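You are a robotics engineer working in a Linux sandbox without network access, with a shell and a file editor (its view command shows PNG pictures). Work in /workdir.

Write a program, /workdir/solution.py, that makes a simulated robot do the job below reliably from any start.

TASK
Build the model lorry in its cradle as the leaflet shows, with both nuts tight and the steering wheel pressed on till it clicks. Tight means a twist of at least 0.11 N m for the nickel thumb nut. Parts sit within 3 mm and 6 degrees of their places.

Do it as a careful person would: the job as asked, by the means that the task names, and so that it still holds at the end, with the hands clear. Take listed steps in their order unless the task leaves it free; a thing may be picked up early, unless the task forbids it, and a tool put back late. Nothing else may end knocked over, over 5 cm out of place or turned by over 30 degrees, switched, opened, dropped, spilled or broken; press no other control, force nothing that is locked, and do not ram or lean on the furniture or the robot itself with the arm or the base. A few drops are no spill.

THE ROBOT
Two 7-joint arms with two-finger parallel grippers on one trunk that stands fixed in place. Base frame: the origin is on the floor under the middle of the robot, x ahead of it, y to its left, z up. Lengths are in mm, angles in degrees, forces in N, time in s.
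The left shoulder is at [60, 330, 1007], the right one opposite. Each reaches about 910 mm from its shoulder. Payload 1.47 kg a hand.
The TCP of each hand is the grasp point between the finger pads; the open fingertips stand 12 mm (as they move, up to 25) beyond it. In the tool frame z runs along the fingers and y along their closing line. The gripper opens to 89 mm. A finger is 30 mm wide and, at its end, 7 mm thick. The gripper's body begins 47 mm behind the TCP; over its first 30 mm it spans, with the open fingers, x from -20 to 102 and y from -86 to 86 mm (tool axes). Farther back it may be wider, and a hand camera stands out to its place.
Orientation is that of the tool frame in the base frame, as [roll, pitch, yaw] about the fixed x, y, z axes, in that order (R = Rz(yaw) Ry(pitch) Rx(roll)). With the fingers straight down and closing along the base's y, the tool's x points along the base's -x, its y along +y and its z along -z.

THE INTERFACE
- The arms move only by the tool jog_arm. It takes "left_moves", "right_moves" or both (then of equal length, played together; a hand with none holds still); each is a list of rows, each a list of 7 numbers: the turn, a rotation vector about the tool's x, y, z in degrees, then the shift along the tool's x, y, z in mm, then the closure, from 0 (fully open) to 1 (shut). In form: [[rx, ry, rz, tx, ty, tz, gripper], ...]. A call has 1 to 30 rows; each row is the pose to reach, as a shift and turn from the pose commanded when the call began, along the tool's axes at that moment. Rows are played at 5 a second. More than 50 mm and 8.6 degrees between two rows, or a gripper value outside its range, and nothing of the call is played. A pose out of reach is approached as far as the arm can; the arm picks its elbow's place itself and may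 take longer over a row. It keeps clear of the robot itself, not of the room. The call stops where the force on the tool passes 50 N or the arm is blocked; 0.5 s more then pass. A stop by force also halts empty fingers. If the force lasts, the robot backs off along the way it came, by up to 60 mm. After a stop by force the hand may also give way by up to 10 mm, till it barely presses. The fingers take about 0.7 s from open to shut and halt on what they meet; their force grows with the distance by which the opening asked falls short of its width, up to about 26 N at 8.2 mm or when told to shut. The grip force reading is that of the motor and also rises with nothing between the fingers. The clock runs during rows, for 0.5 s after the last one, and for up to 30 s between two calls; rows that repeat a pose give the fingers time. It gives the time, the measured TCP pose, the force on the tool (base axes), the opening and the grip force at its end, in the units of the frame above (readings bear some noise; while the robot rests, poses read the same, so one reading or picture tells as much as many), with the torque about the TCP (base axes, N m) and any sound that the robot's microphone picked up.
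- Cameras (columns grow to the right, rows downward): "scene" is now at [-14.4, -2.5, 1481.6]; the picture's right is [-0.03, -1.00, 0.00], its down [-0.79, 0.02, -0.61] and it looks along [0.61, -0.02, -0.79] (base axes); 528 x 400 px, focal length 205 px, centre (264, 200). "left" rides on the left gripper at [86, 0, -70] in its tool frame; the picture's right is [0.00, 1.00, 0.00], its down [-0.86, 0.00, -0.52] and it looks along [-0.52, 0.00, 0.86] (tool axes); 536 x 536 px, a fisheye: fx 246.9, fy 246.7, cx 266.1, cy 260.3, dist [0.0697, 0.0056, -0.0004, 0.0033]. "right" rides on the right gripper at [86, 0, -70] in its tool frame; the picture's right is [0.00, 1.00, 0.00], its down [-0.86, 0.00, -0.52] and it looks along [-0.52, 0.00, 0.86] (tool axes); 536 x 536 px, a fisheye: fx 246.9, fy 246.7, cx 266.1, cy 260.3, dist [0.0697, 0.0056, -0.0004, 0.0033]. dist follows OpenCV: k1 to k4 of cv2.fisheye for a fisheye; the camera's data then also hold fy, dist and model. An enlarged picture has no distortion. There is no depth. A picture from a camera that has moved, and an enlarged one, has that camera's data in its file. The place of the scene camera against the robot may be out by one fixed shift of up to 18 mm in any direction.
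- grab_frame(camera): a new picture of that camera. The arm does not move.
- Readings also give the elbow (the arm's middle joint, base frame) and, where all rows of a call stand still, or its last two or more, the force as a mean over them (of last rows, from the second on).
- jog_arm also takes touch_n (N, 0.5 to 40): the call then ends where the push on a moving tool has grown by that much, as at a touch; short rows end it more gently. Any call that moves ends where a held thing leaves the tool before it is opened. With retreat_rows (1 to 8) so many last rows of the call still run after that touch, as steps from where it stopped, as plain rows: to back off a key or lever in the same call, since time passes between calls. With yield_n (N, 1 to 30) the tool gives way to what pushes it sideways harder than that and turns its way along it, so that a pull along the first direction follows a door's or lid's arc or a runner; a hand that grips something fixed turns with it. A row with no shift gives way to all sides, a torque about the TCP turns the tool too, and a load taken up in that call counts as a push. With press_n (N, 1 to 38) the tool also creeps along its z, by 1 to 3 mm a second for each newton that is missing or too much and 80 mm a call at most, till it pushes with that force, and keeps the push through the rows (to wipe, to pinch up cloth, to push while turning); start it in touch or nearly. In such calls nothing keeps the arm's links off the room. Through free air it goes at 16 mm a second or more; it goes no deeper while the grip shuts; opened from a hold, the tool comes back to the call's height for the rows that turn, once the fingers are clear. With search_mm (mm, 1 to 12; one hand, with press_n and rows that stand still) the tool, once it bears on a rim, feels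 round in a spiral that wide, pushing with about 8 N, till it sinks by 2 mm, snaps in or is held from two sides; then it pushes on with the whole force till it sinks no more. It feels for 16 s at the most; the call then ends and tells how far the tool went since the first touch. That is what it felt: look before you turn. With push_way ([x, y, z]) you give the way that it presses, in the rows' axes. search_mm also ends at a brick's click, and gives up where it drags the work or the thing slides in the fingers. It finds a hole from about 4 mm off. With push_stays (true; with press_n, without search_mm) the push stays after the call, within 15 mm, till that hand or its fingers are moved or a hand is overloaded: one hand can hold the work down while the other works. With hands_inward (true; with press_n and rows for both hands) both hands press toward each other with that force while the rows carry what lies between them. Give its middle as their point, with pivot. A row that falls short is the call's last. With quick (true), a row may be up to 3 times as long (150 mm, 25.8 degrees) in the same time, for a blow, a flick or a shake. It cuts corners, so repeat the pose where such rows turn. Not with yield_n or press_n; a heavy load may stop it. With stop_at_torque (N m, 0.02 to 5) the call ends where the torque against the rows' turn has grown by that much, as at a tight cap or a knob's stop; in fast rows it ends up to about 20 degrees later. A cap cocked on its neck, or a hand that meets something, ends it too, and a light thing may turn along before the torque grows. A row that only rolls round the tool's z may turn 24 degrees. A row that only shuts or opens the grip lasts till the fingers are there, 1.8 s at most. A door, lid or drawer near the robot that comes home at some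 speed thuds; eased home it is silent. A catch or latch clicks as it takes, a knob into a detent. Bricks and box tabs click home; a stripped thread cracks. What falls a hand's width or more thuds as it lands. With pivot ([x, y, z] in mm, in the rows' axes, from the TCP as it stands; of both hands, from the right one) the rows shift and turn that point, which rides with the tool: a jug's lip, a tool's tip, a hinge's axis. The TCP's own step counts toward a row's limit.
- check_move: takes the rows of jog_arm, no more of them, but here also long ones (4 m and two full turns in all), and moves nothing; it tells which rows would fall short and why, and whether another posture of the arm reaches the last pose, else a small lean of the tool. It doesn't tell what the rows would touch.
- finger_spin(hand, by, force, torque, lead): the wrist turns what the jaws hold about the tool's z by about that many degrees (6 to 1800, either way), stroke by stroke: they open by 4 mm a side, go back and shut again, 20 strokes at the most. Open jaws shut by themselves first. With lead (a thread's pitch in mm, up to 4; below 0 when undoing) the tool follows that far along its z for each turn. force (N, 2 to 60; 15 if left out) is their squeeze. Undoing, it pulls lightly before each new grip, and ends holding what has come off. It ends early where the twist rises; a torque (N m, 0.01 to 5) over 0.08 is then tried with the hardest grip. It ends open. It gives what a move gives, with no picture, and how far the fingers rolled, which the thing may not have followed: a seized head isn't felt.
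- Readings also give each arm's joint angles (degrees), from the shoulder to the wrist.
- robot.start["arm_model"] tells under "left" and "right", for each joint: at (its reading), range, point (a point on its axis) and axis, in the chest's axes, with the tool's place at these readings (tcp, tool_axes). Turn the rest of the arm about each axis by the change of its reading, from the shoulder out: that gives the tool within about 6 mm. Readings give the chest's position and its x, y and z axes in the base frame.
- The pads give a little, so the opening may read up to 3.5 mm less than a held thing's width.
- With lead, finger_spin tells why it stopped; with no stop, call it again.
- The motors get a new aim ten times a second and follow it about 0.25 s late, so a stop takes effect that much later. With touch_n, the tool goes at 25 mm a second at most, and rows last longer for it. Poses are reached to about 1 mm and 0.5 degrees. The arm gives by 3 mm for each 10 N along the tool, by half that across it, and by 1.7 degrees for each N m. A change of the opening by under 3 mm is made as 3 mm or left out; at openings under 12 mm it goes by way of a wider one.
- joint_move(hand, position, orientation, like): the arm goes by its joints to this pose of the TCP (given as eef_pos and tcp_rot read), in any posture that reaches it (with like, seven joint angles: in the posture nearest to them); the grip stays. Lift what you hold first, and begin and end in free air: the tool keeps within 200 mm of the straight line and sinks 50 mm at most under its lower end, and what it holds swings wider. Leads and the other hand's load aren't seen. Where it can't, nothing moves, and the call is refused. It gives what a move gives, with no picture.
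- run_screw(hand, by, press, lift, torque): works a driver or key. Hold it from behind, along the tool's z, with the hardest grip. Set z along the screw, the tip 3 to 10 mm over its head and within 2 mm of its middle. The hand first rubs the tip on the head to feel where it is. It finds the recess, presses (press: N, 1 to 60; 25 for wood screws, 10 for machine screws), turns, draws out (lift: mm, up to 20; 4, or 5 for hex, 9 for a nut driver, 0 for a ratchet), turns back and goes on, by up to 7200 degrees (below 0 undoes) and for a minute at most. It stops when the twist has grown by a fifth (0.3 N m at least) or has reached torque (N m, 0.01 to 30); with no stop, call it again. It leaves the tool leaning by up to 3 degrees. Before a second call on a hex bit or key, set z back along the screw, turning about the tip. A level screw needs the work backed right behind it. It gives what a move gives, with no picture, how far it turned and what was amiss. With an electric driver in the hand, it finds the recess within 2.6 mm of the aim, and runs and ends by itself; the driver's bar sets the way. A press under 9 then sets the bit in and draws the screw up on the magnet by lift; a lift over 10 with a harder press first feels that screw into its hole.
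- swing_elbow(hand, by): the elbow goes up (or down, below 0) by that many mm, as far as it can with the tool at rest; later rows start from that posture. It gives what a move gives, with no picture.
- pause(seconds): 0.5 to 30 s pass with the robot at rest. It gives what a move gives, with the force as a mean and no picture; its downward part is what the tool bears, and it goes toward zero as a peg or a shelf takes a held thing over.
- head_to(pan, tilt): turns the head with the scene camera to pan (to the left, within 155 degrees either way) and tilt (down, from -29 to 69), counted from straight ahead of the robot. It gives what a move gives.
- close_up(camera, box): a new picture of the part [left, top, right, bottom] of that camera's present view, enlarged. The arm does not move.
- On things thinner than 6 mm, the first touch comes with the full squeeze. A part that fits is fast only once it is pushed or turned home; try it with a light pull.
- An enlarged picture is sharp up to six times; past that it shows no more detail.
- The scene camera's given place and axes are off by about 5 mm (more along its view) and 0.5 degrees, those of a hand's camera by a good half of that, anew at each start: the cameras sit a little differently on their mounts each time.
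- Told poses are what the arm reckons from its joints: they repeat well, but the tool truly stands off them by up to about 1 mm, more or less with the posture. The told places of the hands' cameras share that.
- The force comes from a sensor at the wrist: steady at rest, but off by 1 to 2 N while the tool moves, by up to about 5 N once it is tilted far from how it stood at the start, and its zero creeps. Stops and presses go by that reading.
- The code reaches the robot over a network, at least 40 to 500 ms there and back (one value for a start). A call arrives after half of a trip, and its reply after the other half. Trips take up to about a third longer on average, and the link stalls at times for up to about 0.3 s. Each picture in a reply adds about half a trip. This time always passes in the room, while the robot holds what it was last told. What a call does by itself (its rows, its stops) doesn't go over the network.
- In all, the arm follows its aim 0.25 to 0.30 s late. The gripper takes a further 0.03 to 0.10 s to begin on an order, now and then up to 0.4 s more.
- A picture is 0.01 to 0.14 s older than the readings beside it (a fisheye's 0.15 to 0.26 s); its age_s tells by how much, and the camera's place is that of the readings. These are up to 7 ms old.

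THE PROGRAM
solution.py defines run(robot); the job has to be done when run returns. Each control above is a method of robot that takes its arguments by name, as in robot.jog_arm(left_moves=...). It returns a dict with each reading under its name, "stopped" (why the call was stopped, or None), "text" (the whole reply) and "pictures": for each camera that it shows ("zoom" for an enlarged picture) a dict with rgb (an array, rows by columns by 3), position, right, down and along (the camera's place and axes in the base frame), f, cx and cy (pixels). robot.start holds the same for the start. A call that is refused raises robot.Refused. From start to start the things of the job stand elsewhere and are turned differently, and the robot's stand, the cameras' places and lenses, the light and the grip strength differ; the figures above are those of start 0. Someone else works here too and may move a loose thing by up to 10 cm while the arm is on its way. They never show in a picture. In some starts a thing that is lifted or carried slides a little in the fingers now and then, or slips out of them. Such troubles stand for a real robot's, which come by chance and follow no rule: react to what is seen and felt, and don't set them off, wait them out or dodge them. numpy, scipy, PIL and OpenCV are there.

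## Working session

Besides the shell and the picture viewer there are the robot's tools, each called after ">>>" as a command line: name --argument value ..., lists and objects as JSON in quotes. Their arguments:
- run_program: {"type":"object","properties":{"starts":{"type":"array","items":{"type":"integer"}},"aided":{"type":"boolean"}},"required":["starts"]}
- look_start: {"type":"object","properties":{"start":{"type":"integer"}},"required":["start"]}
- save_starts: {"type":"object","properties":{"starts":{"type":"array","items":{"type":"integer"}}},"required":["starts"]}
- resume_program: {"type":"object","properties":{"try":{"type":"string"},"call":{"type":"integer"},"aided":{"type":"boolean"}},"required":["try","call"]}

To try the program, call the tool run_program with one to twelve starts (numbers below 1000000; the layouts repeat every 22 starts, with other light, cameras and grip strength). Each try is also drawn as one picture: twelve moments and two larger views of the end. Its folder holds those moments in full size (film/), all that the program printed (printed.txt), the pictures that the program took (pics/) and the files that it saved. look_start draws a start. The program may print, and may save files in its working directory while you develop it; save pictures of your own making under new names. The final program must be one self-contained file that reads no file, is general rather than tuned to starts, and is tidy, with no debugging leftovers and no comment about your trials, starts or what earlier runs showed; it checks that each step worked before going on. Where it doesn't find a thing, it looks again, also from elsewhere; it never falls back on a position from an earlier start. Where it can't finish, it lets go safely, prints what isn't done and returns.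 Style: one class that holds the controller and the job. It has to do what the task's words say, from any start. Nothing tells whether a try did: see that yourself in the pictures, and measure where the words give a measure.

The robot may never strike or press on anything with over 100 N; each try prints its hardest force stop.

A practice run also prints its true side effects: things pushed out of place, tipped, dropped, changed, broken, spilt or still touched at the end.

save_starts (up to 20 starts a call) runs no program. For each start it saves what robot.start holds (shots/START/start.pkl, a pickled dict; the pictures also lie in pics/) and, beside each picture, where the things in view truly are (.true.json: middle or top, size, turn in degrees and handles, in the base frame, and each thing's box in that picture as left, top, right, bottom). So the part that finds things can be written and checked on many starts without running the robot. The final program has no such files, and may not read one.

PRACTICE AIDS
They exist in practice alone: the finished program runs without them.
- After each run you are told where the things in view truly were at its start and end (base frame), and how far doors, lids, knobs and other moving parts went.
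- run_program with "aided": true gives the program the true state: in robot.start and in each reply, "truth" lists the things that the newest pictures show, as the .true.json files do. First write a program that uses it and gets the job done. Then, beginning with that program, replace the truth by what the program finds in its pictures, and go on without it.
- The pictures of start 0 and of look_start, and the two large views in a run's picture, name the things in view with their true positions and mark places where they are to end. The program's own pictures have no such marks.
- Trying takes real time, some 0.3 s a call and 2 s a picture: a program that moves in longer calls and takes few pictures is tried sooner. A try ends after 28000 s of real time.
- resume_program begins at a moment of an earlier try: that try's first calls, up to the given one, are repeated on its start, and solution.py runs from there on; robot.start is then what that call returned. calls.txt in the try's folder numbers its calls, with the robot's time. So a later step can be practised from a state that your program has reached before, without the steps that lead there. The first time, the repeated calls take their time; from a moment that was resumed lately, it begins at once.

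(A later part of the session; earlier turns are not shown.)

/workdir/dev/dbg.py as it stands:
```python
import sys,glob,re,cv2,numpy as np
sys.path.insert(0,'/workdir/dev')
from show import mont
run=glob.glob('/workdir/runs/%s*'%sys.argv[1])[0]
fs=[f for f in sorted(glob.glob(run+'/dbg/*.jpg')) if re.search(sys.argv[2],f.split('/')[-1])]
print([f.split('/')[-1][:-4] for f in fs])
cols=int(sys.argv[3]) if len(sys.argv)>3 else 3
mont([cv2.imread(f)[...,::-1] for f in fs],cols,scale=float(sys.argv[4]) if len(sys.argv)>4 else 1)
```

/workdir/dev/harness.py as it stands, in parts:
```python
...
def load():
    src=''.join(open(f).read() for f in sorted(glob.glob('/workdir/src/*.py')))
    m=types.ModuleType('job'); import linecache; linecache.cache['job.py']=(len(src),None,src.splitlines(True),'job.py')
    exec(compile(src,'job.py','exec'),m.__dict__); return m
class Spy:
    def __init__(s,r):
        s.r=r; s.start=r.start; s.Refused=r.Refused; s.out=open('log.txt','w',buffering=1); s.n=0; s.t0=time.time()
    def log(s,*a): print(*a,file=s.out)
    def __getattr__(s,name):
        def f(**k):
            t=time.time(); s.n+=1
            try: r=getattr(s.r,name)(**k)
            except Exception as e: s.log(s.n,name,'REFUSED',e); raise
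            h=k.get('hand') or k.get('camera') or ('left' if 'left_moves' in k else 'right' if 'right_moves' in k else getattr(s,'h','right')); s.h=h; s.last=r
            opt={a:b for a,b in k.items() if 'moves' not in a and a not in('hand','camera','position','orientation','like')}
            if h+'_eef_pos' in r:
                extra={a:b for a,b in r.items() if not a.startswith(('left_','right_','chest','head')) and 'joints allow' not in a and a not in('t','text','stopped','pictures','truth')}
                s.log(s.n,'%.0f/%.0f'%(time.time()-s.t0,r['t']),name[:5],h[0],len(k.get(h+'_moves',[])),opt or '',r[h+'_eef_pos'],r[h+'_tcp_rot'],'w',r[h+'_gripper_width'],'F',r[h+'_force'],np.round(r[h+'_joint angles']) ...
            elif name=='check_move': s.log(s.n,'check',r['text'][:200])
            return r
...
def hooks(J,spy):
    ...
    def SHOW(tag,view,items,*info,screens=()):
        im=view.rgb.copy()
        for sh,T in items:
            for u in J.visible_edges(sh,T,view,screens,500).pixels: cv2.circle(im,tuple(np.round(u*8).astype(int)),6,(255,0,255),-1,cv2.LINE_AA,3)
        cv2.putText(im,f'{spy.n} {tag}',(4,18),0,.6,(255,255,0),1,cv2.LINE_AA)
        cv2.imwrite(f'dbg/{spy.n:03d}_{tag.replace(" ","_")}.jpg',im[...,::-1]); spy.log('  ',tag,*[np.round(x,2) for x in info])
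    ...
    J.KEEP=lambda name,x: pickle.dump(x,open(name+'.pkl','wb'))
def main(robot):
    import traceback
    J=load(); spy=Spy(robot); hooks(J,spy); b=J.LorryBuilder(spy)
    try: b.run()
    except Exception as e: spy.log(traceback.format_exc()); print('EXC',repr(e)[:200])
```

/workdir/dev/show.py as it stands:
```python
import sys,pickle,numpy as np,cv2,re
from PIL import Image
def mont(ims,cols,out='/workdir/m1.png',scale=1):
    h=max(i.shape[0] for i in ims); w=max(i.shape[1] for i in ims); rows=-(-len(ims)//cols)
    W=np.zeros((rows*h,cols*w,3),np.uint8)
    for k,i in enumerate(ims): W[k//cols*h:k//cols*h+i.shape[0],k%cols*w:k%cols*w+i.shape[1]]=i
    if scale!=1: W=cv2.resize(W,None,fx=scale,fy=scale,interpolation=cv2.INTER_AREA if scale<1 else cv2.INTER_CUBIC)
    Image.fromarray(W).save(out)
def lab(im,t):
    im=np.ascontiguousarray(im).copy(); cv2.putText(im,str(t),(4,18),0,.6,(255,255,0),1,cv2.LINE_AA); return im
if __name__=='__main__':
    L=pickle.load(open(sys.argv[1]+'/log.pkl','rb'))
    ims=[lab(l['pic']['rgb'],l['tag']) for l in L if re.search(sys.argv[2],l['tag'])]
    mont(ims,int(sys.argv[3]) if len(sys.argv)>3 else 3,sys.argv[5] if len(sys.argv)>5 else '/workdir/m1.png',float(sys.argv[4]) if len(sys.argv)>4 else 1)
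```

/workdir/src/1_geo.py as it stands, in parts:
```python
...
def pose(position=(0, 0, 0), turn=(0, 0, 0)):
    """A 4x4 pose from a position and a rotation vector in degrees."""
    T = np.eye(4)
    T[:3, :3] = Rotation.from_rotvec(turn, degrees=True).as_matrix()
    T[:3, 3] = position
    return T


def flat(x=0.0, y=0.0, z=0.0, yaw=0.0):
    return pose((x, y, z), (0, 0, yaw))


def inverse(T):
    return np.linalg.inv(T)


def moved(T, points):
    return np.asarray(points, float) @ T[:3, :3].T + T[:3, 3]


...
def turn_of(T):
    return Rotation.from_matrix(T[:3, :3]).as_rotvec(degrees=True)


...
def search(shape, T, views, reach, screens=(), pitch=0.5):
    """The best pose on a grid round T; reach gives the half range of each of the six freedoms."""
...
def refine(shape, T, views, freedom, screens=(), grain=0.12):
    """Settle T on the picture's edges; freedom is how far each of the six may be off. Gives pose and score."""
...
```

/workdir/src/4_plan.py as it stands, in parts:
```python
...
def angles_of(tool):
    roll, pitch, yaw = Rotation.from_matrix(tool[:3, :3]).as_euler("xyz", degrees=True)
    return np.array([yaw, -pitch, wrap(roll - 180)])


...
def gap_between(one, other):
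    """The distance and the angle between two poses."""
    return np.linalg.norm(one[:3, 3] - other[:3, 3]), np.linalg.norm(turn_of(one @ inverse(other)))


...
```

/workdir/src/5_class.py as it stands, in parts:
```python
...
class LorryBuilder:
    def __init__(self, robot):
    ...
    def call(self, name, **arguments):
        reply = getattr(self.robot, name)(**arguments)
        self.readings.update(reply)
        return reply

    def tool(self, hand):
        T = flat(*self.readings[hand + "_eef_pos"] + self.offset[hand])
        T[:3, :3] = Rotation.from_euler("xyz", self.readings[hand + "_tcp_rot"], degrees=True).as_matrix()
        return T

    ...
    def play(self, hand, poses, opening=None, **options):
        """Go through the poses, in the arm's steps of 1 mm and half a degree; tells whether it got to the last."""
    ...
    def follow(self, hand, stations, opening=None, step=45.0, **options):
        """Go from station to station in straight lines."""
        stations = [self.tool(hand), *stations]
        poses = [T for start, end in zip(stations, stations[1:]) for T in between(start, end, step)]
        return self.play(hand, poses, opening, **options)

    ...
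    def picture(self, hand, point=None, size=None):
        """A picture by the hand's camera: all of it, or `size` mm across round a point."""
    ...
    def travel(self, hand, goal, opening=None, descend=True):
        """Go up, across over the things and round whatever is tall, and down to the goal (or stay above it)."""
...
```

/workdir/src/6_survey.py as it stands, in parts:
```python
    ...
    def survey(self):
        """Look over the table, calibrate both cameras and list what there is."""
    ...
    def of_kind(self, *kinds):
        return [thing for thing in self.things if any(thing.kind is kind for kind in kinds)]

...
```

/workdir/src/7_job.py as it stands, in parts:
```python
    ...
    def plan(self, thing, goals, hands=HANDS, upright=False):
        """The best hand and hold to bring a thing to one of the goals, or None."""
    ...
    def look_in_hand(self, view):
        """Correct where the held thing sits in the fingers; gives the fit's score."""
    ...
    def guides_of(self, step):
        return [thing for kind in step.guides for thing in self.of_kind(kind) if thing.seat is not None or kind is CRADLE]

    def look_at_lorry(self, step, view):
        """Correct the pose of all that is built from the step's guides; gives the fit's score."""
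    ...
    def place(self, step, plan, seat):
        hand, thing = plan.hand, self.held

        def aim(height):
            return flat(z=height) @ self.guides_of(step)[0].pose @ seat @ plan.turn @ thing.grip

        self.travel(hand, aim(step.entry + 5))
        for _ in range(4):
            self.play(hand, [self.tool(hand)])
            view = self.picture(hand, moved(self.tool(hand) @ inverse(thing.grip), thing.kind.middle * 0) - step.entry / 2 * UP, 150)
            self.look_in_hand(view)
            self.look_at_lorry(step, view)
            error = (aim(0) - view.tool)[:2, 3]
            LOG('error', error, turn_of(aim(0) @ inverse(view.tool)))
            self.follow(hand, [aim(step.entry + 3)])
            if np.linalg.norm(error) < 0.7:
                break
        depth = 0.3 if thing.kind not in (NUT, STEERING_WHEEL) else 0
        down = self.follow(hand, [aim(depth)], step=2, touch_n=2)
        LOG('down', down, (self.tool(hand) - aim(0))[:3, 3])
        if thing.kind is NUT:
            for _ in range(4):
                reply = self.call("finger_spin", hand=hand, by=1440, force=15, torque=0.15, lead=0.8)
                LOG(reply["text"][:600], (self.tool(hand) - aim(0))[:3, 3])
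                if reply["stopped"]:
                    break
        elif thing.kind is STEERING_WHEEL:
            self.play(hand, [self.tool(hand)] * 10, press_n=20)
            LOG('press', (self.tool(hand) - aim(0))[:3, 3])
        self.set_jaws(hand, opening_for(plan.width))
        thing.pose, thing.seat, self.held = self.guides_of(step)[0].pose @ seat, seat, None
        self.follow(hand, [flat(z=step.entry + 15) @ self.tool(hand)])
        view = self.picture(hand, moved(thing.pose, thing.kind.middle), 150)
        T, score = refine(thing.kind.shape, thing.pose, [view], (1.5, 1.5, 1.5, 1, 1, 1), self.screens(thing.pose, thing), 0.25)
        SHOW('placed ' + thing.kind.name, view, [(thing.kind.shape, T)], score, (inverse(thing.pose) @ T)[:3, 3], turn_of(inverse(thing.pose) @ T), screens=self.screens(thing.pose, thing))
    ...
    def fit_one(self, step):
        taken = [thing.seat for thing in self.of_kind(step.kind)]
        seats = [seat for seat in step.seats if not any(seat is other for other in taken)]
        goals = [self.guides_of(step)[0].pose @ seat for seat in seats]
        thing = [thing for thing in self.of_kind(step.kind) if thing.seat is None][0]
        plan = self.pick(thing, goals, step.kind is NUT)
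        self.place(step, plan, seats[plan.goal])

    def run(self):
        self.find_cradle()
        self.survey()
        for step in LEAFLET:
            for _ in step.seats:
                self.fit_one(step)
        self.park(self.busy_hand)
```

```bash
cd /workdir; cat > dev/ed.py <<'E'
def sub(f,a,b,n=1):
    f='/workdir/src/'+f if '/' not in f else f
    s=open(f).read(); assert s.count(a)>=1,(f,a); open(f,'w').write(s.replace(a,b) if n==0 else s.replace(a,b,n))
def cut(f,start,end,new):
    f='/workdir/src/'+f if '/' not in f else f
    s=open(f).read(); i=s.index(start); j=s.index(end,i) if end else len(s); open(f,'w').write(s[:i]+new+s[j:])
E
python3 - <<'E'
import sys; sys.path.insert(0,'dev')
from ed import *
sub('5_class.py','''        return self.play(hand, poses, opening, **options)''','''        return self.play(hand, poses + poses[-1:], opening, **options)''')
cut('7_job.py','        self.travel(hand, aim(step.entry + 5))','        if thing.kind is NUT:','''        self.travel(hand, aim(step.entry + 5))
        for _ in range(3):
            view = self.picture(hand, moved(self.tool(hand) @ inverse(thing.grip), (0, 0, -step.entry / 2)), 150)
            self.look_in_hand(view)
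            self.look_at_lorry(step, view)
            LOG('error', (aim(0) - view.tool)[:2, 3], turn_of(aim(0) @ inverse(view.tool)))
            self.follow(hand, [aim(step.entry + 3)])
            if np.less(gap_between(aim(step.entry + 4), view.tool), (3.5, 2)).all():
                break
        if abs(aim(0) - self.tool(hand))[:2, 3].max() > 0.6:
            self.follow(hand, [aim(step.entry + 3)])
        LOG('hover', (aim(0) - self.tool(hand))[:2, 3], turn_of(aim(0) @ inverse(self.tool(hand))))
        CHECK(locals())
        down = self.follow(hand, [flat(z=aim(0.5)[2, 3] - self.tool(hand)[2, 3]) @ self.tool(hand)], step=1, touch_n=2)
        LOG('down', down, (self.tool(hand) - aim(0))[:3, 3])
''')
cut('7_job.py','            for _ in range(4):\n                reply','        elif thing.kind is STEERING','''            reply = self.call("finger_spin", hand=hand, by=1800, force=15, torque=0.15, lead=1.5)
            LOG(reply["text"][reply["text"].index("head pan"):], reply["text"][:reply["text"].index("t: ")], (self.tool(hand) - aim(0))[:3, 3])
''')
sub('7_job.py','''            for _ in step.seats:
                self.fit_one(step)''','''            while sum(thing.seat is not None for thing in self.of_kind(step.kind)) < len(step.seats):
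                CHECK()
                self.fit_one(step)''')
cut('dev/harness.py','def main(robot)',None,'''def named(J):
    d={k:v for k,v in vars(J).items() if k.isupper() and isinstance(v,types.SimpleNamespace)}
    for i,st in enumerate(J.LEAFLET):
        d['step%d'%i]=st
        for j,x in enumerate(st.seats): d['seat%d_%d'%(i,j)]=x
    return d
def save(J,obj,f):
    ids={id(v):k for k,v in named(J).items()}
    class P(pickle.Pickler):
        def persistent_id(s,o): return ids.get(id(o))
    P(open(f,'wb')).dump(obj)
def restore(J,f):
    d=named(J)
    class U(pickle.Unpickler):
        def persistent_load(s,k): return d[k]
    return U(open(f,'rb')).load()
def main(robot,run=None,call=0,then=None):
    import traceback
    J=load(); spy=Spy(robot); hooks(J,spy); extra=None
    if run:
        st,extra=restore(J,glob.glob('/workdir/runs/%s*/state_%03d.pkl'%(run,call))[0])
        b=J.LorryBuilder.__new__(J.LorryBuilder); vars(b).update(st); b.robot=spy; spy.n=call
        b.find_cradle=lambda:None; first=[1]; survey=b.survey
        b.survey=lambda: first.pop() if first else survey()
    else: b=J.LorryBuilder(spy)
    def CHECK(loc={}):
        save(J,({k:v for k,v in vars(b).items() if k!='robot' and not callable(v)},{k:v for k,v in loc.items() if k in('step','plan','seat')}),'state_%03d.pkl'%spy.n)
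    J.CHECK=CHECK
    try: then(J,b,types.SimpleNamespace(**extra)) if then else b.run()
    except Exception as e: spy.log(traceback.format_exc()); print('EXC',repr(e)[:200])
''')
sub('dev/harness.py','def __init__(s,r):\n        s.r=r; s.start=r.start','def __init__(s,r):\n        s.r=r; s.start=r.start')
E
cat > dev/lg.py <<'E'
import sys,glob,re
run=glob.glob('/workdir/runs/%s*'%sys.argv[1])[0]; a=sys.argv[2:]
pat=a[0] if a and not a[0].isdigit() else None
lo,hi=(int(a[0]),int(a[1])) if a and not pat else (0,1e9); n=0
for l in open(run+'/log.txt'):
    m=re.match(r'(\d+) \d+/\d+ ',l)
    if m: n=int(m[1])
    l=re.sub(r'np\.(float|int)64|array','',l.rstrip()); l=re.sub(r' +',' ',l).replace('[ ','[').replace(' ]',']')
    if pat:
        if re.search(pat,l): print('' if m else n,l[:260])
    elif lo<=n<=hi and (a or not m): print(l[:260])
E
cat > solution.py <<'E'
import sys; sys.path.insert(0,'/workdir/dev')
import harness
def run(robot): harness.main(robot)
E
```

```text
(no output)
```

>>> run_program --starts '[15]'

```text
start 15: the program ran to its end; ended at 712 s after 347 calls; force stops 0; side effects: none; picture: runs/014_start15/film.png
truly, at the start (base frame, mm): wheel set middle [360.0, 145.0, 759.0], turned -16.0 degrees; wheel set middle [291.0, 273.0, 759.0], turned 95.0 degrees; wheel set middle [370.0, -102.0, 759.0], turned 22.0 degrees; lorry chassis middle [280.0, 3.0, 767.0], turned -83.0 degrees; brass radiator middle [528.0, 190.0, 757.0], turned -17.0 degrees; teal bonnet middle [456.0, 267.0, 755.0], turned 176.0 degrees; red seat middle [531.0, 251.0, 753.0], turned 162.0 degrees; cream cab middle [479.0, 171.0, 769.0], turned -174.0 degrees; teal cab roof middle [544.0, -72.0, 747.0], turned 5.0 degrees; load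 bed middle [318.0, -227.0, 753.0], turned 15.0 degrees; side board middle [416.0, -225.0, 758.0], turned -88.0 degrees; side board middle [452.0, -224.0, 758.0], turned -88.0 degrees; end board middle [488.0, -222.0, 758.0], turned -88.0 degrees; end board middle [524.0, -221.0, 758.0], turned -88.0 degrees; steering wheel middle [566.0, 96.0, 744.0], turned -61.0 degrees; nickel thumb nut middle [614.0, -277.0, 745.0], turned 58.0 degrees
truly, at the end (base frame, mm): wheel set middle [433.0, 63.0, 769.0], turned -90.0 degrees; wheel set middle [433.0, -31.0, 769.0], turned 90.0 degrees; wheel set middle [433.0, -74.0, 769.0], turned 90.0 degrees; lorry chassis middle [433.0, -5.0, 789.0], turned -90.0 degrees; brass radiator middle [433.0, 89.0, 802.0], turned -90.0 degrees; teal bonnet middle [433.0, 64.0, 800.0], turned 91.0 degrees; red seat middle [433.0, 14.0, 798.0], turned -89.0 degrees; cream cab middle [433.0, 24.0, 808.0], turned 90.0 degrees; teal cab roof middle [433.0, 24.0, 838.0], turned -90.0 degrees; load bed middle [434.0, -54.0, 798.0], turned 91.0 degrees; side board middle [409.0, -54.0, 817.0], turned -87.0 degrees; side board middle [460.0, -53.0, 809.0], turned -88.0 degrees; end board middle [432.0, -1.0, 816.0], turned -1.0 degrees; end board middle [434.0, -106.0, 809.0], turned -178.0 degrees; steering wheel middle [433.0, 33.0, 812.0], turned -31.0 degrees; nickel thumb nut middle [434.0, -79.0, 803.0], turned 36.0 degrees
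```

```bash
cd /workdir; python3 dev/lg.py 014 '^ hand|hover|down|placed|press|finge|head pan|Error|Setb|stop' | grep -v "touch_n"
```

```text
79  hand wheel set 0.56 [-1.04 0.46 -0.13] [0.04 1.06 -0.66]
81 hover [0.25 0.27] [0.06 0.16 0.26]
82 down False [-0.55 -0.17 1.51]
84  placed wheel set 0.7 [0.85 0.23 -0.74] [-2.35 0.1 -0.69]
96  hand wheel set 0.52 [-0.44 0.29 0.12] [0.02 -0.22 -0.68]
98 hover [0.06 0.59] [0.18 0.08 0.13]
99 down False [-0.26 -0.09 1.78]
101  placed wheel set 0.72 [-0.01 0.65 -0.58] [-2.23 -0. -0.61]
111  hand wheel set 0.59 [-1. -0.88 0.21] [-0.04 0.52 1.2]
113 hover [0.12 -0.43] [-0.15 0.12 0.06]
114 down False [-0.12 1.03 2.68]
116  placed wheel set 0.7 [0.25 0.65 -0.48] [-2.66 0.03 1.15]
126  hand chassis 0.76 [0.18 0.04 -0.01] [0.01 -0.21 -0.06]
129 hover [-0.79 -0.66] [-0.09 -0.01 0.08]
130 down True [0.69 0.76 -0.04]
132  placed chassis 0.86 [0.96 -0.51 -0.68] [0.02 0.05 -0.]
142  hand load bed 0.64 [-0.39 0.01 0.14] [0.07 -0.05 0.12]
145 hover [0.29 0.09] [0.05 0.03 -0.14]
146 down True [0.21 0.01 0.62]
148  placed load bed 0.79 [0.07 0.26 0.44] [0.09 0.05 0.26]
158  hand nut 0.49 [-0.01 0.08 0.23] [-0.03 0.09 0.04]
160 hover [-0.53 -0.21] [0.18 -0.09 -0.24]
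161 down False [1.13 0.21 9.54]
 162 164/353 finge r 0 {'by': 1800, 'force': 15, 'torque': 0.15, 'lead': 1.5} [433.8, -78.2, 828.9] [179.7, -0.2, -108.6] w 30.8 F [-0.3, -0.4, 0.1] [20, 9, 14, 131, -3, 40, 145] {'fingers rolled': 1130.0, 'strokes': 7}
162 head pan, tilt: [-5.0, 59.0]
162 fingers rolled: 1130.0
164  placed nut 0.55 [0.58 -0.66 0.93] [-0.02 0.05 0.01]
175  hand nut 0.48 [0.27 0.12 0.14] [-0.02 0.36 0.03]
177 hover [-0.32 -0.06] [0.06 0.17 -0.1]
178 down False [-0.28 0.66 7.75]
 179 207/440 finge r 0 {'by': 1800, 'force': 15, 'torque': 0.15, 'lead': 1.5} [433.6, -27.8, 827.8] [-179.8, -0.1, -119.6] w 30.8 F [-0.1, -0.1, 0.1] [43, 14, -4, 125, 1, 42, 158] {'fingers rolled': 1140.0, 'strokes': 7}
179 head pan, tilt: [-5.0, 59.0]
179 fingers rolled: 1140.0
181  placed nut 0.52 [0.26 -0.78 0.9] [0.07 -0. 0.02]
191  hand end board 0.82 [0.33 -0.82 0.01] [-0.13 -0.08 2.4]
193  hand end board 0.88 [-0.11 -0.1 0.] [0.08 -0.04 0.16]
195 hover [-0.35 0.26] [-0.03 -0.22 0.15]
196 down False [0.65 0.14 17.85]
198  placed end board 0.52 [0.03 1.42 0.12] [1.1 0.01 -0.04]
208  hand end board 0.83 [0.34 -0.78 0.01] [-0.15 -0.06 2.34]
210 hover [-0.43 0.19] [0.24 0.25 0.64]
211 down True [0.53 0.21 0.97]
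213  placed end board 0.85 [-0.13 -0.6 -0.11] [-0.88 -0.01 1.27]
223  hand side board 0.64 [-0.22 -0.88 0.] [0.26 0.08 1.08]
225 hover [-0.5 0.01] [0.51 0.17 0.2]
226 down False [0.7 -0.01 17.42]
228  placed side board 0.65 [0.87 0.72 -0.74] [-0.35 -0.11 -1.06]
238  hand side board 0.61 [-0.36 -0.06 0.01] [-0.29 0.12 0.04]
240 hover [-0.35 -0.35] [-0.31 -0.12 0.04]
241 down True [-0.15 -0.25 -0.15]
243  placed side board 0.88 [-0.1 1.14 0.13] [1.37 -0.01 0.13]
255  hand seat 0.7 [0.3 0.28 0.17] [0.1 -1.87 -0.01]
257  hand seat 0.64 [0.14 0.06 -0.07] [0.08 0.22 -0.18]
260 hover [0.53 -0.63] [-0.05 -0.18 0.14]
261 down False [-0.83 0.43 6.78]
263  placed seat 0.82 [0.26 0.45 0.01] [-0.32 0.04 -0.17]
273  hand bonnet 0.75 [0.09 0.05 0.] [0.11 -0.01 -0.19]
276 hover [0.47 0.28] [-0.21 0.01 -0.18]
277 down True [-0.27 -0.38 0.71]
279  placed bonnet 0.82 [-0.33 0.02 -0.41] [0. -0.06 0.07]
289  hand radiator 0.84 [-0.6 0.12 0.04] [0.02 -0.15 0.]
291 hover [-0.24 0.25] [-0.15 0.02 0.13]
293 down True [0.24 -0.25 0.82]
295  placed radiator 0.87 [-0.34 -0.3 -0.19] [0.09 -0.27 -0.03]
305  hand steering wheel 0.64 [-0.02 0.11 0.22] [-0.01 1.07 -0.01]
308 hover [0.29 0.61] [0.17 0.09 -0.11]
309 down False [0.31 -0.41 1.34]
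 310 318/646 jog_a l 10 {'press_n': 20} [433.2, 26.9, 831.4] [-179.7, 0.7, -88.6] w 18.4 F [-5.1, 2.4, 19.0] [52, 14, -13, 124, 4, 42, -52] {'heard': 'snap'}
310 press [0.81 -1.81 -1.36]
312  placed steering wheel 0.78 [0.53 -0.34 -0.37] [-0.03 0.13 -0.]
322  hand cab 0.74 [0.22 -0.08 0.12] [0.19 -0.04 -0.13]
324 hover [0.42 0.35] [-0.04 0.19 0.06]
326 down True [0.38 -0.55 0.31]
328  placed cab 0.79 [-0.09 -0.16 -0.5] [0.04 0.02 -0.01]
338  hand roof 0.6 [-0.14 0.15 0.38] [-0.06 0.55 -0.07]
341 hover [0.12 -0.49] [0.15 0.14 0.05]
342 down False [0.48 0.29 2.48]
344  placed roof 0.7 [-1.05 -0.04 2.68] [0.09 -2.85 0.17]
```

```bash
cd /workdir; python3 dev/lg.py 014 'touch_n.: 2' | cut -c1-230; python3 dev/lg.py 014 190 197; grep -A4 "^162 " runs/014_start15/log.txt | tail -4; python3 dev/dbg.py 014 '^(193_hand|193_lor|198_pl|223_hand|228_pl|164_pl)' 3 0.9
```

```text
 50 31/83 jog_a r 24 {'touch_n': 2} [432.7, -3.1, 774.1] [179.8, -0.1, 131.4] w 0.0 F [-0.2, -0.2, 0.8] [-18, 46, 64, 119, -55, 52, -54] stopped in row 15 (right hand): the force on the tool changed by as mu {'stopped in row 15 (r
 69 42/125 jog_a l 25 {'touch_n': 2} [431.3, -4.3, 774.2] [-180.0, 0.0, 48.0] w 0.0 F [-0.1, 0.0, 0.6] [42, 23, 0, 122, 0, 35, 90] stopped in row 14 (left hand): the force on the tool changed by as muc {'stopped in row 14 (left ha
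 82 72/163 jog_a l 11 {'touch_n': 2} [432.3, 63.6, 787.7] [-180.0, 0.9, -0.7] w 3.6 F [-0.3, 0.0, 0.0] [33, 16, 2, 130, 0, 35, 35] stopped in row 11 (left hand): the force on the tool changed by as muc {'stopped in row 11 (left ha
 99 86/196 jog_a r 11 {'touch_n': 2} [432.3, -30.3, 788.5] [179.8, -0.3, -0.5] w 3.6 F [-0.6, -0.2, -0.4] [-100, -24, 139, 126, 24, 38, 22] stopped in row 10 (right hand): the force on the tool changed by as mu {'stopped in row 10
 114 97/220 jog_a r 11 {'touch_n': 2} [433.3, -74.1, 790.3] [-179.9, 0.4, 1.4] w 3.6 F [-0.6, -0.2, 0.1] [-28, 31, 63, 130, -41, 44, 62] stopped in row 10 (right hand): the force on the tool changed by as mu {'stopped in row 10 (r
 130 110/246 jog_a r 15 {'touch_n': 2} [432.6, 12.0, 799.4] [180.0, -0.3, 90.0] w 44.0 F [-0.1, -0.1, -1.2] [-19, 48, 69, 116, -55, 58, -11]
 146 123/273 jog_a r 23 {'touch_n': 2} [433.0, -51.5, 811.8] [179.9, 0.0, 90.7] w 58.0 F [0.2, -0.1, -1.0] [-34, 44, 76, 125, -54, 56, -17]
 161 131/293 jog_a r 13 {'touch_n': 2} [434.4, -77.8, 831.7] [-179.8, 0.1, 121.2] w 19.6 F [-0.2, 0.4, 0.4] [-42, 46, 83, 127, -55, 61, -49] stopped in row 5 (right hand): the force on the tool changed by as muc {'stopped in row 5
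 178 175/379 jog_a r 13 {'touch_n': 2} [433.4, -26.8, 830.6] [179.9, 0.5, 121.2] w 19.6 F [-0.4, -0.2, -0.1] [26, 14, 14, 125, -6, 42, -78] stopped in row 7 (right hand): the force on the tool changed by as muc {'stopped in row 7 
 196 218/462 jog_a r 20 {'touch_n': 2} [433.5, -2.3, 856.0] [-179.9, 0.1, 3.1] w 2.0 F [-0.3, -0.4, 1.0] [35, 13, 6, 120, -2, 47, 39] stopped in row 4 (right hand): the force on the tool changed by as muc {'stopped in row 4 (right
 211 232/487 jog_a r 19 {'touch_n': 2} [434.5, -106.1, 839.7] [180.0, -0.2, 2.5] w 2.0 F [0.0, 0.4, 0.5] [22, 5, 9, 134, -1, 41, 29]
 226 244/510 jog_a r 20 {'touch_n': 2} [408.8, -54.9, 855.2] [179.6, 0.6, 92.5] w 2.0 F [0.1, -0.3, 0.6] [27, 4, 12, 132, -2, 44, -52] stopped in row 3 (right hand): the force on the tool changed by as muc {'stopped in row 3 (righ
 241 257/533 jog_a r 20 {'touch_n': 2} [460.1, -53.0, 838.0] [-179.5, -0.2, 91.5] w 2.0 F [-0.1, 0.0, 0.6] [24, 14, 10, 123, -3, 44, -55]
 261 272/565 jog_a l 13 {'touch_n': 2} [432.4, 23.4, 820.8] [180.0, -1.7, 90.2] w 32.0 F [0.3, -0.7, 0.9] [55, 16, -15, 124, 4, 42, 127] stopped in row 7 (left hand): the force on the tool changed by as much {'stopped in row 7 (le
 277 287/590 jog_a l 12 {'touch_n': 2} [431.9, 65.7, 824.8] [179.9, 0.2, -89.2] w 32.0 F [0.1, -0.6, 0.6] [49, 10, -14, 130, 4, 40, -56]
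 292 302/619 jog_a l 30 {'touch_n': 2} [431.7, 84.7, 830.3] [-180.0, 0.0, -89.2] w 36.0 F [0.4, -0.4, 0.8] [47, 8, -13, 133, 3, 40, -58]
 293 303/620 jog_a l 5 {'touch_n': 2} [432.1, 84.6, 826.3] [-180.0, 0.0, -89.2] w 36.0 F [0.1, -0.4, 0.7] [47, 8, -13, 133, 3, 39, -58]
 309 315/643 jog_a l 13 {'touch_n': 2} [432.7, 28.3, 834.1] [-179.9, 0.9, -88.6] w 18.9 F [0.2, -0.3, 1.5] [53, 13, -14, 124, 4, 43, -52] stopped in row 13 (left hand): the force on the tool changed by as muc {'stopped in row 13 (
 325 337/676 jog_a l 30 {'touch_n': 2} [433.0, 24.4, 852.4] [180.0, 0.0, -89.6] w 47.9 F [0.1, -0.5, 0.7] [55, 12, -16, 123, 4, 46, -54]
 326 338/677 jog_a l 5 {'touch_n': 2} [433.3, 24.2, 847.6] [180.0, 0.0, -89.6] w 47.9 F [0.0, -0.5, 0.9] [55, 12, -16, 124, 5, 45, -54]
 342 351/704 jog_a l 12 {'touch_n': 2} [433.6, 26.1, 858.9] [-179.8, 0.3, -90.3] w 52.0 F [0.1, -0.4, 1.7] [53, 11, -14, 123, 3, 46, -53] stopped in row 12 (left hand): the force on the tool changed by as muc {'stopped in row 12 (
190 214/454 jog_a r 3 [488.2, -222.9, 834.5] [-179.9, -0.2, -86.9] w 2.0 F [0.0, 0.0, 0.5] [26, 6, -12, 133, 2, 40, 100]
191 215/458 jog_a r 16 [432.9, -0.6, 858.8] [-180.0, -0.4, 0.9] w 2.0 F [-0.1, 0.0, 0.5] [36, 13, 6, 120, -2, 47, 42]
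 hand end board 0.82 [0.33 -0.82 0.01] [-0.13 -0.08 2.4]
 lorry 0.69 [0.01 -0.67 -0.25] [-0.01 -0.02 -0.47]
error [0.06 -1.73] [0.1 0.33 2.1]
193 216/459 jog_a r 2 [433.2, -2.7, 856.7] [-179.9, 0.1, 3.1] w 2.0 F [-0.2, -0.1, 0.1] [35, 13, 6, 120, -2, 47, 39]
 hand end board 0.88 [-0.11 -0.1 0.] [0.08 -0.04 0.16]
 lorry 0.67 [-0.22 0.48 -0.08] [-0.01 -0.03 0.1]
error [-0.35 0.26] [0.01 -0.23 0.12]
195 218/460 jog_a r 2 [433.2, -2.7, 856.7] [-179.9, 0.1, 3.1] w 2.0 F [-0.2, 0.0, 0.2] [35, 13, 6, 120, -2, 47, 39]
hover [-0.35 0.26] [-0.03 -0.22 0.15]
196 218/462 jog_a r 20 {'touch_n': 2} [433.5, -2.3, 856.0] [-179.9, 0.1, 3.1] w 2.0 F [-0.3, -0.4, 1.0] [35, 13, 6, 120, -2, 47, 39] stopped in row 4 (right hand): the force on the tool changed by as muc {'stopped in row 4 (right hand)': "the force on the tool
down False [0.65 0.14 17.85]
197 219/463 jog_a r 2 [433.5, -2.3, 855.9] [-179.9, 0.1, 3.1] w 12.8 F [-0.3, -0.3, 0.5] [35, 13, 6, 120, -2, 47, 39]
head pan, tilt: [-5.0, 59.0]
fingers rolled: 1130.0
strokes: 7  [ 0.53 -0.19  6.74]
163 165/354 jog_a r 2  [433.8, -78.2, 828.9] [179.7, -0.2, -108.6] w 27.5 F [-0.2, -0.3, 0.1] [20, 9, 14, 131, -3, 40, 145]  
[]Traceback (most recent call last):
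  File "/workdir/dev/dbg.py", line 8, in <module>
    mont([cv2.imread(f)[...,::-1] for f in fs],cols,scale=float(sys.argv[4]) if len(sys.argv)>4 else 1)
    ~~~~^^^^^^^^^^^^^^^^^^^^^^^^^^^^^^^^^^^^^^^^^^^^^^^^^^^^^^^^^^^^^^^^^^^^^^^^^^^^^^^^^^^^^^^^^^^^^^^
  File "/workdir/dev/show.py", line 4, in mont
    h=max(i.shape[0] for i in ims); w=max(i.shape[1] for i in ims); rows=-(-len(ims)//cols)
ValueError: max() iterable argument is empty
```

View /workdir/m1.png

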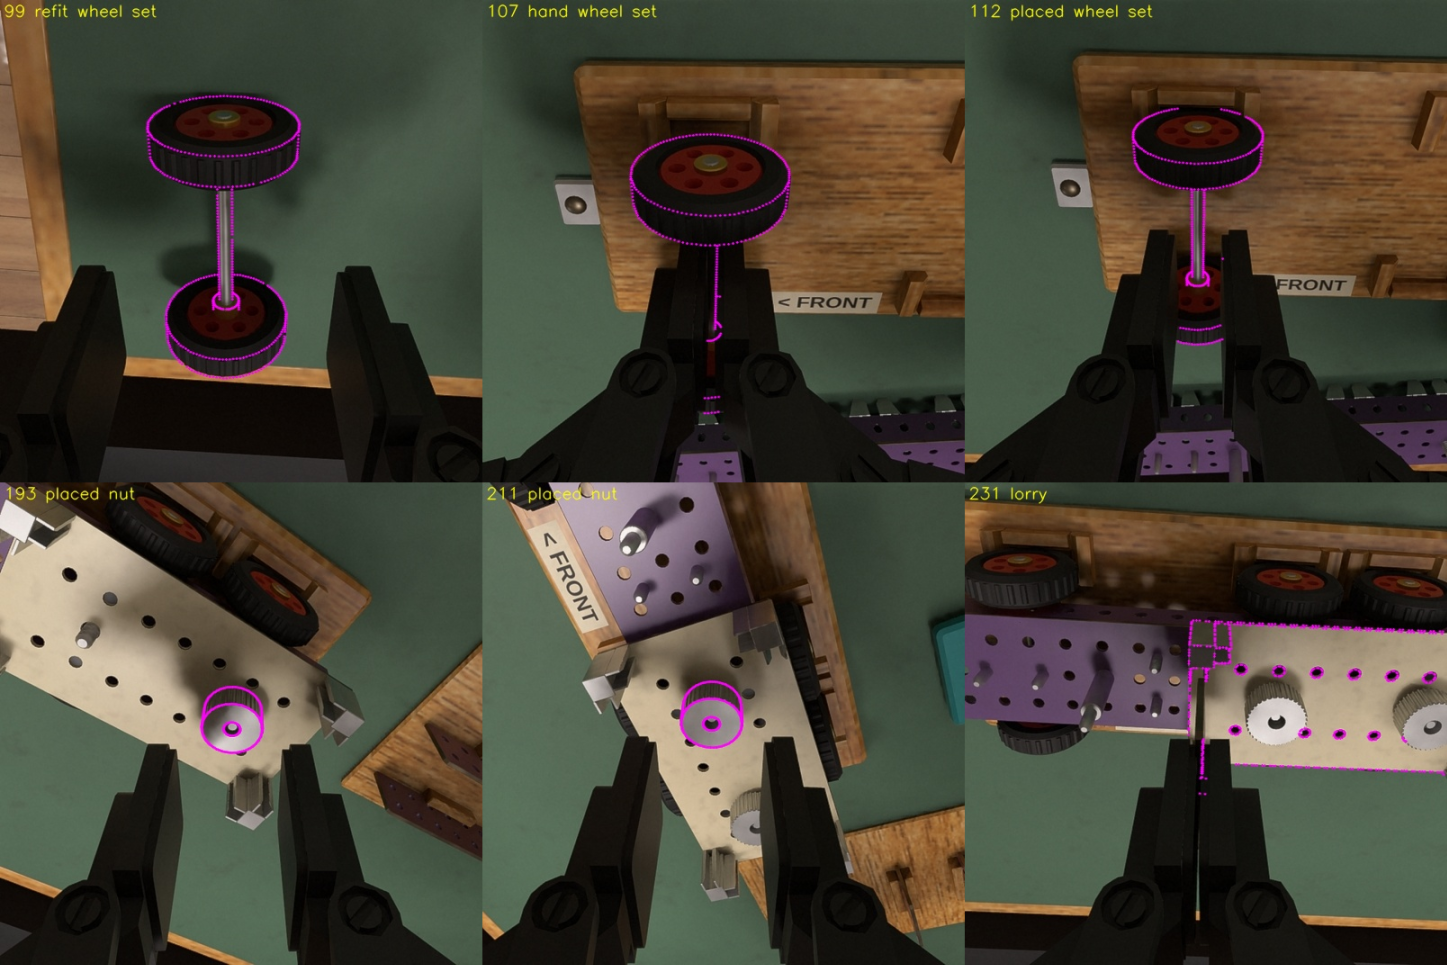

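```bash
cd /workdir; sed -i "s/extra={a:b for a,b in r.items() if not a.startswith(('left_','right_','chest','head'))/extra={a:b for a,b in r.items() if not a.startswith(('left_','right_','chest','head','stopped in'))/" dev/harness.py; ls runs/014_start15/state* | sed 's/.*_//' | tr '\n' ' '; cat > solution.py <<'E'
import sys; sys.path.insert(0,'/workdir/dev')
import harness, numpy as np
def exp(J,b,x):
    hand,thing=x.plan.hand,b.held
    aim=lambda h: J.flat(z=h)@b.guides_of(x.step)[0].pose@x.seat@x.plan.turn@thing.grip
    b.follow(hand,[J.flat(-1,0,0)@b.tool(hand)]) if 0 else None
    for i in range(12):
        b.play(hand,[J.flat(z=-1)@b.tool(hand)]*3)
        f=b.readings[hand+'_mean force']
        J.LOG('step',(b.tool(hand)-aim(0))[:3,3],f)
        if f[2]>2.5: break
    seat=b.guides_of(x.step)[0].pose@x.seat
    for i in range(9):
        r=b.call('finger_spin',hand=hand,by=300,force=15,torque=0.15,lead=1.0)
        t=r['text']; J.LOG('txt',repr(t[:t.index('t: ')]),repr(t[t.index('head pan'):][30:]),(b.tool(hand)-aim(0))[:3,3],r[hand+'_ft_torque'])
        v=b.picture(hand,J.moved(seat,(0,0,8)),70)
        T,_=J.search(J.NUT.shape,seat@J.flat(z=4),[v],(1,1,5,0,0,0),pitch=.3); T,s=J.refine(J.NUT.shape,T,[v],(.5,.5,3,.5,.5,0),grain=.1)
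        J.SHOW('nut',v,[],s,(J.inverse(seat)@T)[:3,3])
        if r['stopped']: break
        b.follow(hand,[J.flat(z=aim((J.inverse(seat)@T)[2,3])[2,3]-b.tool(hand)[2,3])@b.tool(hand)])
def run(robot): harness.main(robot,'014',160,exp)
E
```

```text
070.pkl 081.pkl 085.pkl 098.pkl 102.pkl 113.pkl 117.pkl 129.pkl 133.pkl 145.pkl 149.pkl 160.pkl 165.pkl 177.pkl 182.pkl 195.pkl 199.pkl 210.pkl 214.pkl 225.pkl 229.pkl 240.pkl 244.pkl 260.pkl 264.pkl 276.pkl 280.pkl 291.pkl 296.pkl 308.pkl 313.pkl 324.pkl 329.pkl 341.pkl 
```

>>> resume_program --try "014_start15" --call 160

```text
start 15: the program ran to its end; ended at 492 s after 31 calls; force stops 0; side effects: none; picture: runs/015_start15/film.png
truly, at the start (base frame, mm): wheel set middle [360.0, 145.0, 759.0], turned -16.0 degrees; wheel set middle [291.0, 273.0, 759.0], turned 95.0 degrees; wheel set middle [370.0, -102.0, 759.0], turned 22.0 degrees; lorry chassis middle [280.0, 3.0, 767.0], turned -83.0 degrees; brass radiator middle [528.0, 190.0, 757.0], turned -17.0 degrees; teal bonnet middle [456.0, 267.0, 755.0], turned 176.0 degrees; red seat middle [531.0, 251.0, 753.0], turned 162.0 degrees; cream cab middle [479.0, 171.0, 769.0], turned -174.0 degrees; teal cab roof middle [544.0, -72.0, 747.0], turned 5.0 degrees; load bed middle [318.0, -227.0, 753.0], turned 15.0 degrees; side board middle [416.0, -225.0, 758.0], turned -88.0 degrees; side board middle [452.0, -224.0, 758.0], turned -88.0 degrees; end board middle [488.0, -222.0, 758.0], turned -88.0 degrees; end board middle [524.0, -221.0, 758.0], turned -88.0 degrees; steering wheel middle [566.0, 96.0, 744.0], turned -61.0 degrees; nickel thumb nut middle [614.0, -277.0, 745.0], turned 58.0 degrees
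truly, at the end (base frame, mm): wheel set middle [431.0, 63.0, 769.0], turned -90.0 degrees; wheel set middle [432.0, -30.0, 769.0], turned 89.0 degrees; wheel set middle [431.0, -74.0, 769.0], turned 90.0 degrees; lorry chassis middle [431.0, -4.0, 789.0], turned -90.0 degrees; brass radiator middle [528.0, 190.0, 757.0], turned -17.0 degrees; teal bonnet middle [456.0, 267.0, 755.0], turned 176.0 degrees; red seat middle [531.0, 251.0, 753.0], turned 162.0 degrees; cream cab middle [479.0, 171.0, 769.0], turned -174.0 degrees; teal cab roof middle [544.0, -72.0, 747.0], turned 5.0 degrees; load bed middle [431.0, -52.0, 798.0], turned 91.0 degrees; side board middle [416.0, -225.0, 758.0], turned -88.0 degrees; side board middle [452.0, -224.0, 758.0], turned -88.0 degrees; end board middle [488.0, -222.0, 758.0], turned -88.0 degrees; end board middle [524.0, -221.0, 758.0], turned -88.0 degrees; steering wheel middle [566.0, 96.0, 744.0], turned -61.0 degrees; nickel thumb nut middle [431.0, -78.0, 800.0], turned 72.0 degrees
```

```bash
cd /workdir; python3 dev/lg.py 015 'step|txt|nut|finge|Err|File'
```

```text
161 step [0.63 0.41 10.64] [-0.04, -0.16, -0.18]
162 step [0.73 0.21 9.54] [0.13, 0.04, 0.11]
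163 step [0.23 0.51 8.84] [-0.72, 0.03, 1.03]
164 step [0.23 0.31 8.74] [-0.96, 0.14, 0.79]
165 step [0.23 0.41 6.24] [-1.42, 0.05, 0.79]
166 step [0.33 0.41 6.44] [-1.13, 0.03, 0.01]
167 step [0.23 0.01 5.34] [-0.54, -0.42, 0.2]
168 step [0.43 0.21 5.24] [-2.52, -0.82, 2.95]
 169 17/319 finge r 0 {'by': 300, 'force': 15, 'torque': 0.15, 'lead': 1.0} [433.8, -77.5, 826.7] [179.6, 0.3, 1.1] w 29.6 F [-0.1, -0.1, 0.1] [-15, 14, 49, 131, -16, 42, 45] {'fingers rolled': 300.0, 'strokes': 3}
169 txt '' 'ingers rolled: 300.0\nstrokes: 3' [0.53 0.51 4.54] [0.02, -0.03, 0.02]
169  nut 0.5 [0.15 0.84 3.46]
 172 29/338 finge r 0 {'by': 300, 'force': 15, 'torque': 0.15, 'lead': 1.0} [433.7, -78.4, 826.4] [179.7, -0.7, -119.0] w 29.6 F [-0.1, 0.0, 0.2] [15, 10, 19, 131, -5, 41, 157] {'fingers rolled': 300.0, 'strokes': 3}
172 txt '' 'ingers rolled: 300.0\nstrokes: 3' [0.3 -0.34 4.22] [0.02, -0.05, 0.01]
172  nut 0.45 [-0.96 0.38 4.87]
 175 47/371 finge r 0 {'by': 300, 'force': 15, 'torque': 0.15, 'lead': 1.0} [433.9, -79.1, 827.3] [179.0, 0.5, -64.4] w 49.6 F [1.4, 1.4, 0.1] [17, 10, 17, 131, -3, 41, 100] {'fingers rolled': 300.0, 'strokes': 3}
175 txt '' 'ingers rolled: 300.0\nstrokes: 3' [0.74 -0.94 4.82] [0.0, -0.05, 0.01]
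175  nut 0.1 [-0.72 -0.46 9.21]
 178 61/399 finge r 0 {'by': 300, 'force': 15, 'torque': 0.15, 'lead': 1.0} [433.8, -78.7, 828.5] [179.7, 1.2, -4.2] w 29.6 F [-0.1, 0.1, 0.3] [15, 10, 19, 130, -4, 42, 41] {'fingers rolled': 300.0, 'strokes': 3}
178 txt '' 'ingers rolled: 300.0\nstrokes: 3' [0.3 -0.53 6.06] [-0.02, -0.04, 0.02]
178  nut 0.44 [-0.52 0.51 1.63]
 181 75/418 finge r 0 {'by': 300, 'force': 15, 'torque': 0.15, 'lead': 1.0} [433.1, -77.8, 827.1] [179.0, -0.7, -124.5] w 29.9 F [-0.3, 0.1, 0.4] [28, 9, 6, 131, 0, 41, 159] {'fingers rolled': 300.0, 'strokes': 3}
181 txt '' 'ingers rolled: 300.0\nstrokes: 3' [-0.36 0.32 4.66] [-0.01, -0.06, 0.01]
181  nut 0.5 [-1. 0.94 1.46]
 184 92/445 finge r 0 {'by': 300, 'force': 15, 'torque': 0.15, 'lead': 1.0} [431.1, -78.3, 826.0] [179.2, 0.7, -64.7] w 30.8 F [0.0, 0.1, 0.1] [24, 9, 10, 132, -1, 40, 99] {'fingers rolled': 300.0, 'strokes': 3}
184 txt '' 'ingers rolled: 300.0\nstrokes: 3' [-2.15 0.1 3.58] [-0.02, -0.02, 0.0]
184  nut 0.13 [0.93 -1.08 9.2]
 187 110/477 finge r 0 {'by': 300, 'force': 15, 'torque': 0.15, 'lead': 1.0} [431.3, -79.8, 827.0] [-179.7, 1.6, -4.9] w 29.6 F [-0.2, -0.4, 0.2] [20, 9, 14, 131, -2, 41, 40] {'fingers rolled': 300.0, 'strokes': 3}
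187 txt '' 'ingers rolled: 300.0\nstrokes: 3' [-1.96 -1.78 4.48] [0.06, -0.04, 0.02]
187  nut 0.5 [-1.55 0.94 1.5]
 190 118/492 finge r 0 {'by': 300, 'force': 15, 'torque': 0.15, 'lead': 1.0} [430.9, -77.9, 823.8] [178.8, 0.4, -84.6] w 29.9 F [0.1, 0.0, 0.1] [27, 9, 7, 131, 0, 40, 118] the twist at the wrist rose to the torque asked for {'fingers rolled': 63.0, 'strokes': 3
190 txt '' 'ingers rolled: 63.0\nstrokes: 3\nstopped: the twist at the wrist rose to the torque asked for' [-2.45 0.07 1.33] [0.0, 0.01, 0.01]
190  nut 0.41 [0.26 1.83 -0.65]
```

```bash
cd /workdir; python3 dev/dbg.py 015 'nut' 4 0.6
```

```text
['170_nut', '173_nut', '176_nut', '179_nut', '182_nut', '185_nut', '188_nut', '191_nut']
```

View /workdir/m1.png

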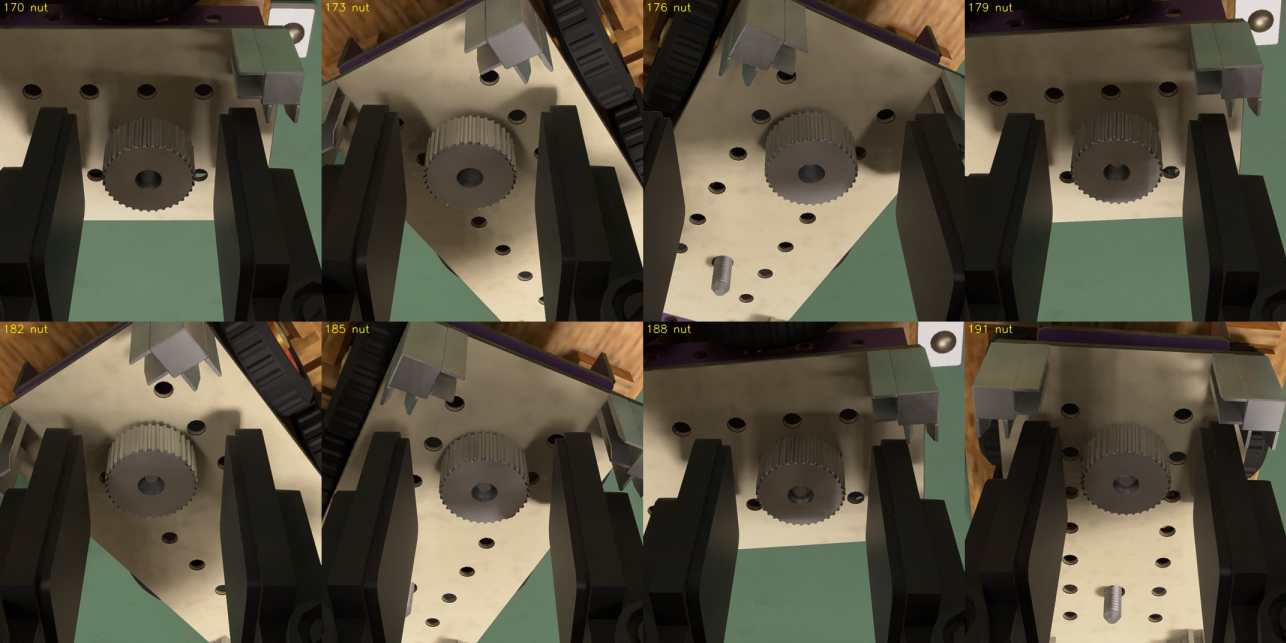

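```bash
cd /workdir; python3 -c "
import pickle; st=pickle.load(open('shots/15/start.pkl','rb')); print(st['arm_model']['right']['range'],st['arm_model']['left']['range'])"
cat > solution.py <<'E'
import sys; sys.path.insert(0,'/workdir/dev')
import harness, numpy as np
def exp(J,b,x):
    hand,thing=x.plan.hand,b.held
    aim=lambda h: J.flat(z=h)@b.guides_of(x.step)[0].pose@x.seat@x.plan.turn@thing.grip
    for i in range(12):
        b.play(hand,[J.flat(z=-1)@b.tool(hand)]*3)
        f=b.readings[hand+'_mean force']
        if f[2]>2.5: break
    J.LOG('step',(b.tool(hand)-aim(0))[:3,3],f)
    sg=1 if hand=='right' else -1
    u=lambda: sg*b.readings[hand+'_joint angles'][6]
    def roll(ang,sink,closure,step=24,lead=1,**o):
        n=int(abs(ang)/step)+1
        rows=[[0,0,0,0,0,0,closure]]*lead+[[0,0,ang*i/n,0,0,sink*i/n,closure] for i in range(1,n+1)]
        y=u(); r=b.call('jog_arm',**{hand+'_moves':rows},**o)
        J.LOG('roll',round(u()-y),(b.tool(hand)-aim(0))[:3,3],'tq',r[hand+'_ft_torque'],'F',r[hand+'_force'],r[hand+'_gripper_width'],J.angles_of(b.tool(hand)),r['stopped'] and r['stopped'][:80])
        return r
    for i in range(12):
        a=140-u()
        r=roll(a,a/360*.8,1,stop_at_torque=.06)
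        if r['stopped']: break
        roll(-140-u(),0,1-25/89)
    for i in range(25):
        r=roll(2,0,1,lead=0)
        if abs(r[hand+'_ft_torque'][2])>.19: break
    for i in range(4): roll(-2,0,1,lead=0)
    roll(0,0,1-25/89)
def run(robot): harness.main(robot,'014',160,exp)
E
```

```text
[[-175.0, 175.0], [-116.0, 118.0], [-175.0, 175.0], [-3.0, 181.0], [-175.0, 175.0], [-95.0, 178.0], [-175.0, 175.0]] [[-175.0, 175.0], [-116.0, 118.0], [-175.0, 175.0], [-3.0, 181.0], [-175.0, 175.0], [-95.0, 178.0], [-175.0, 175.0]]
```

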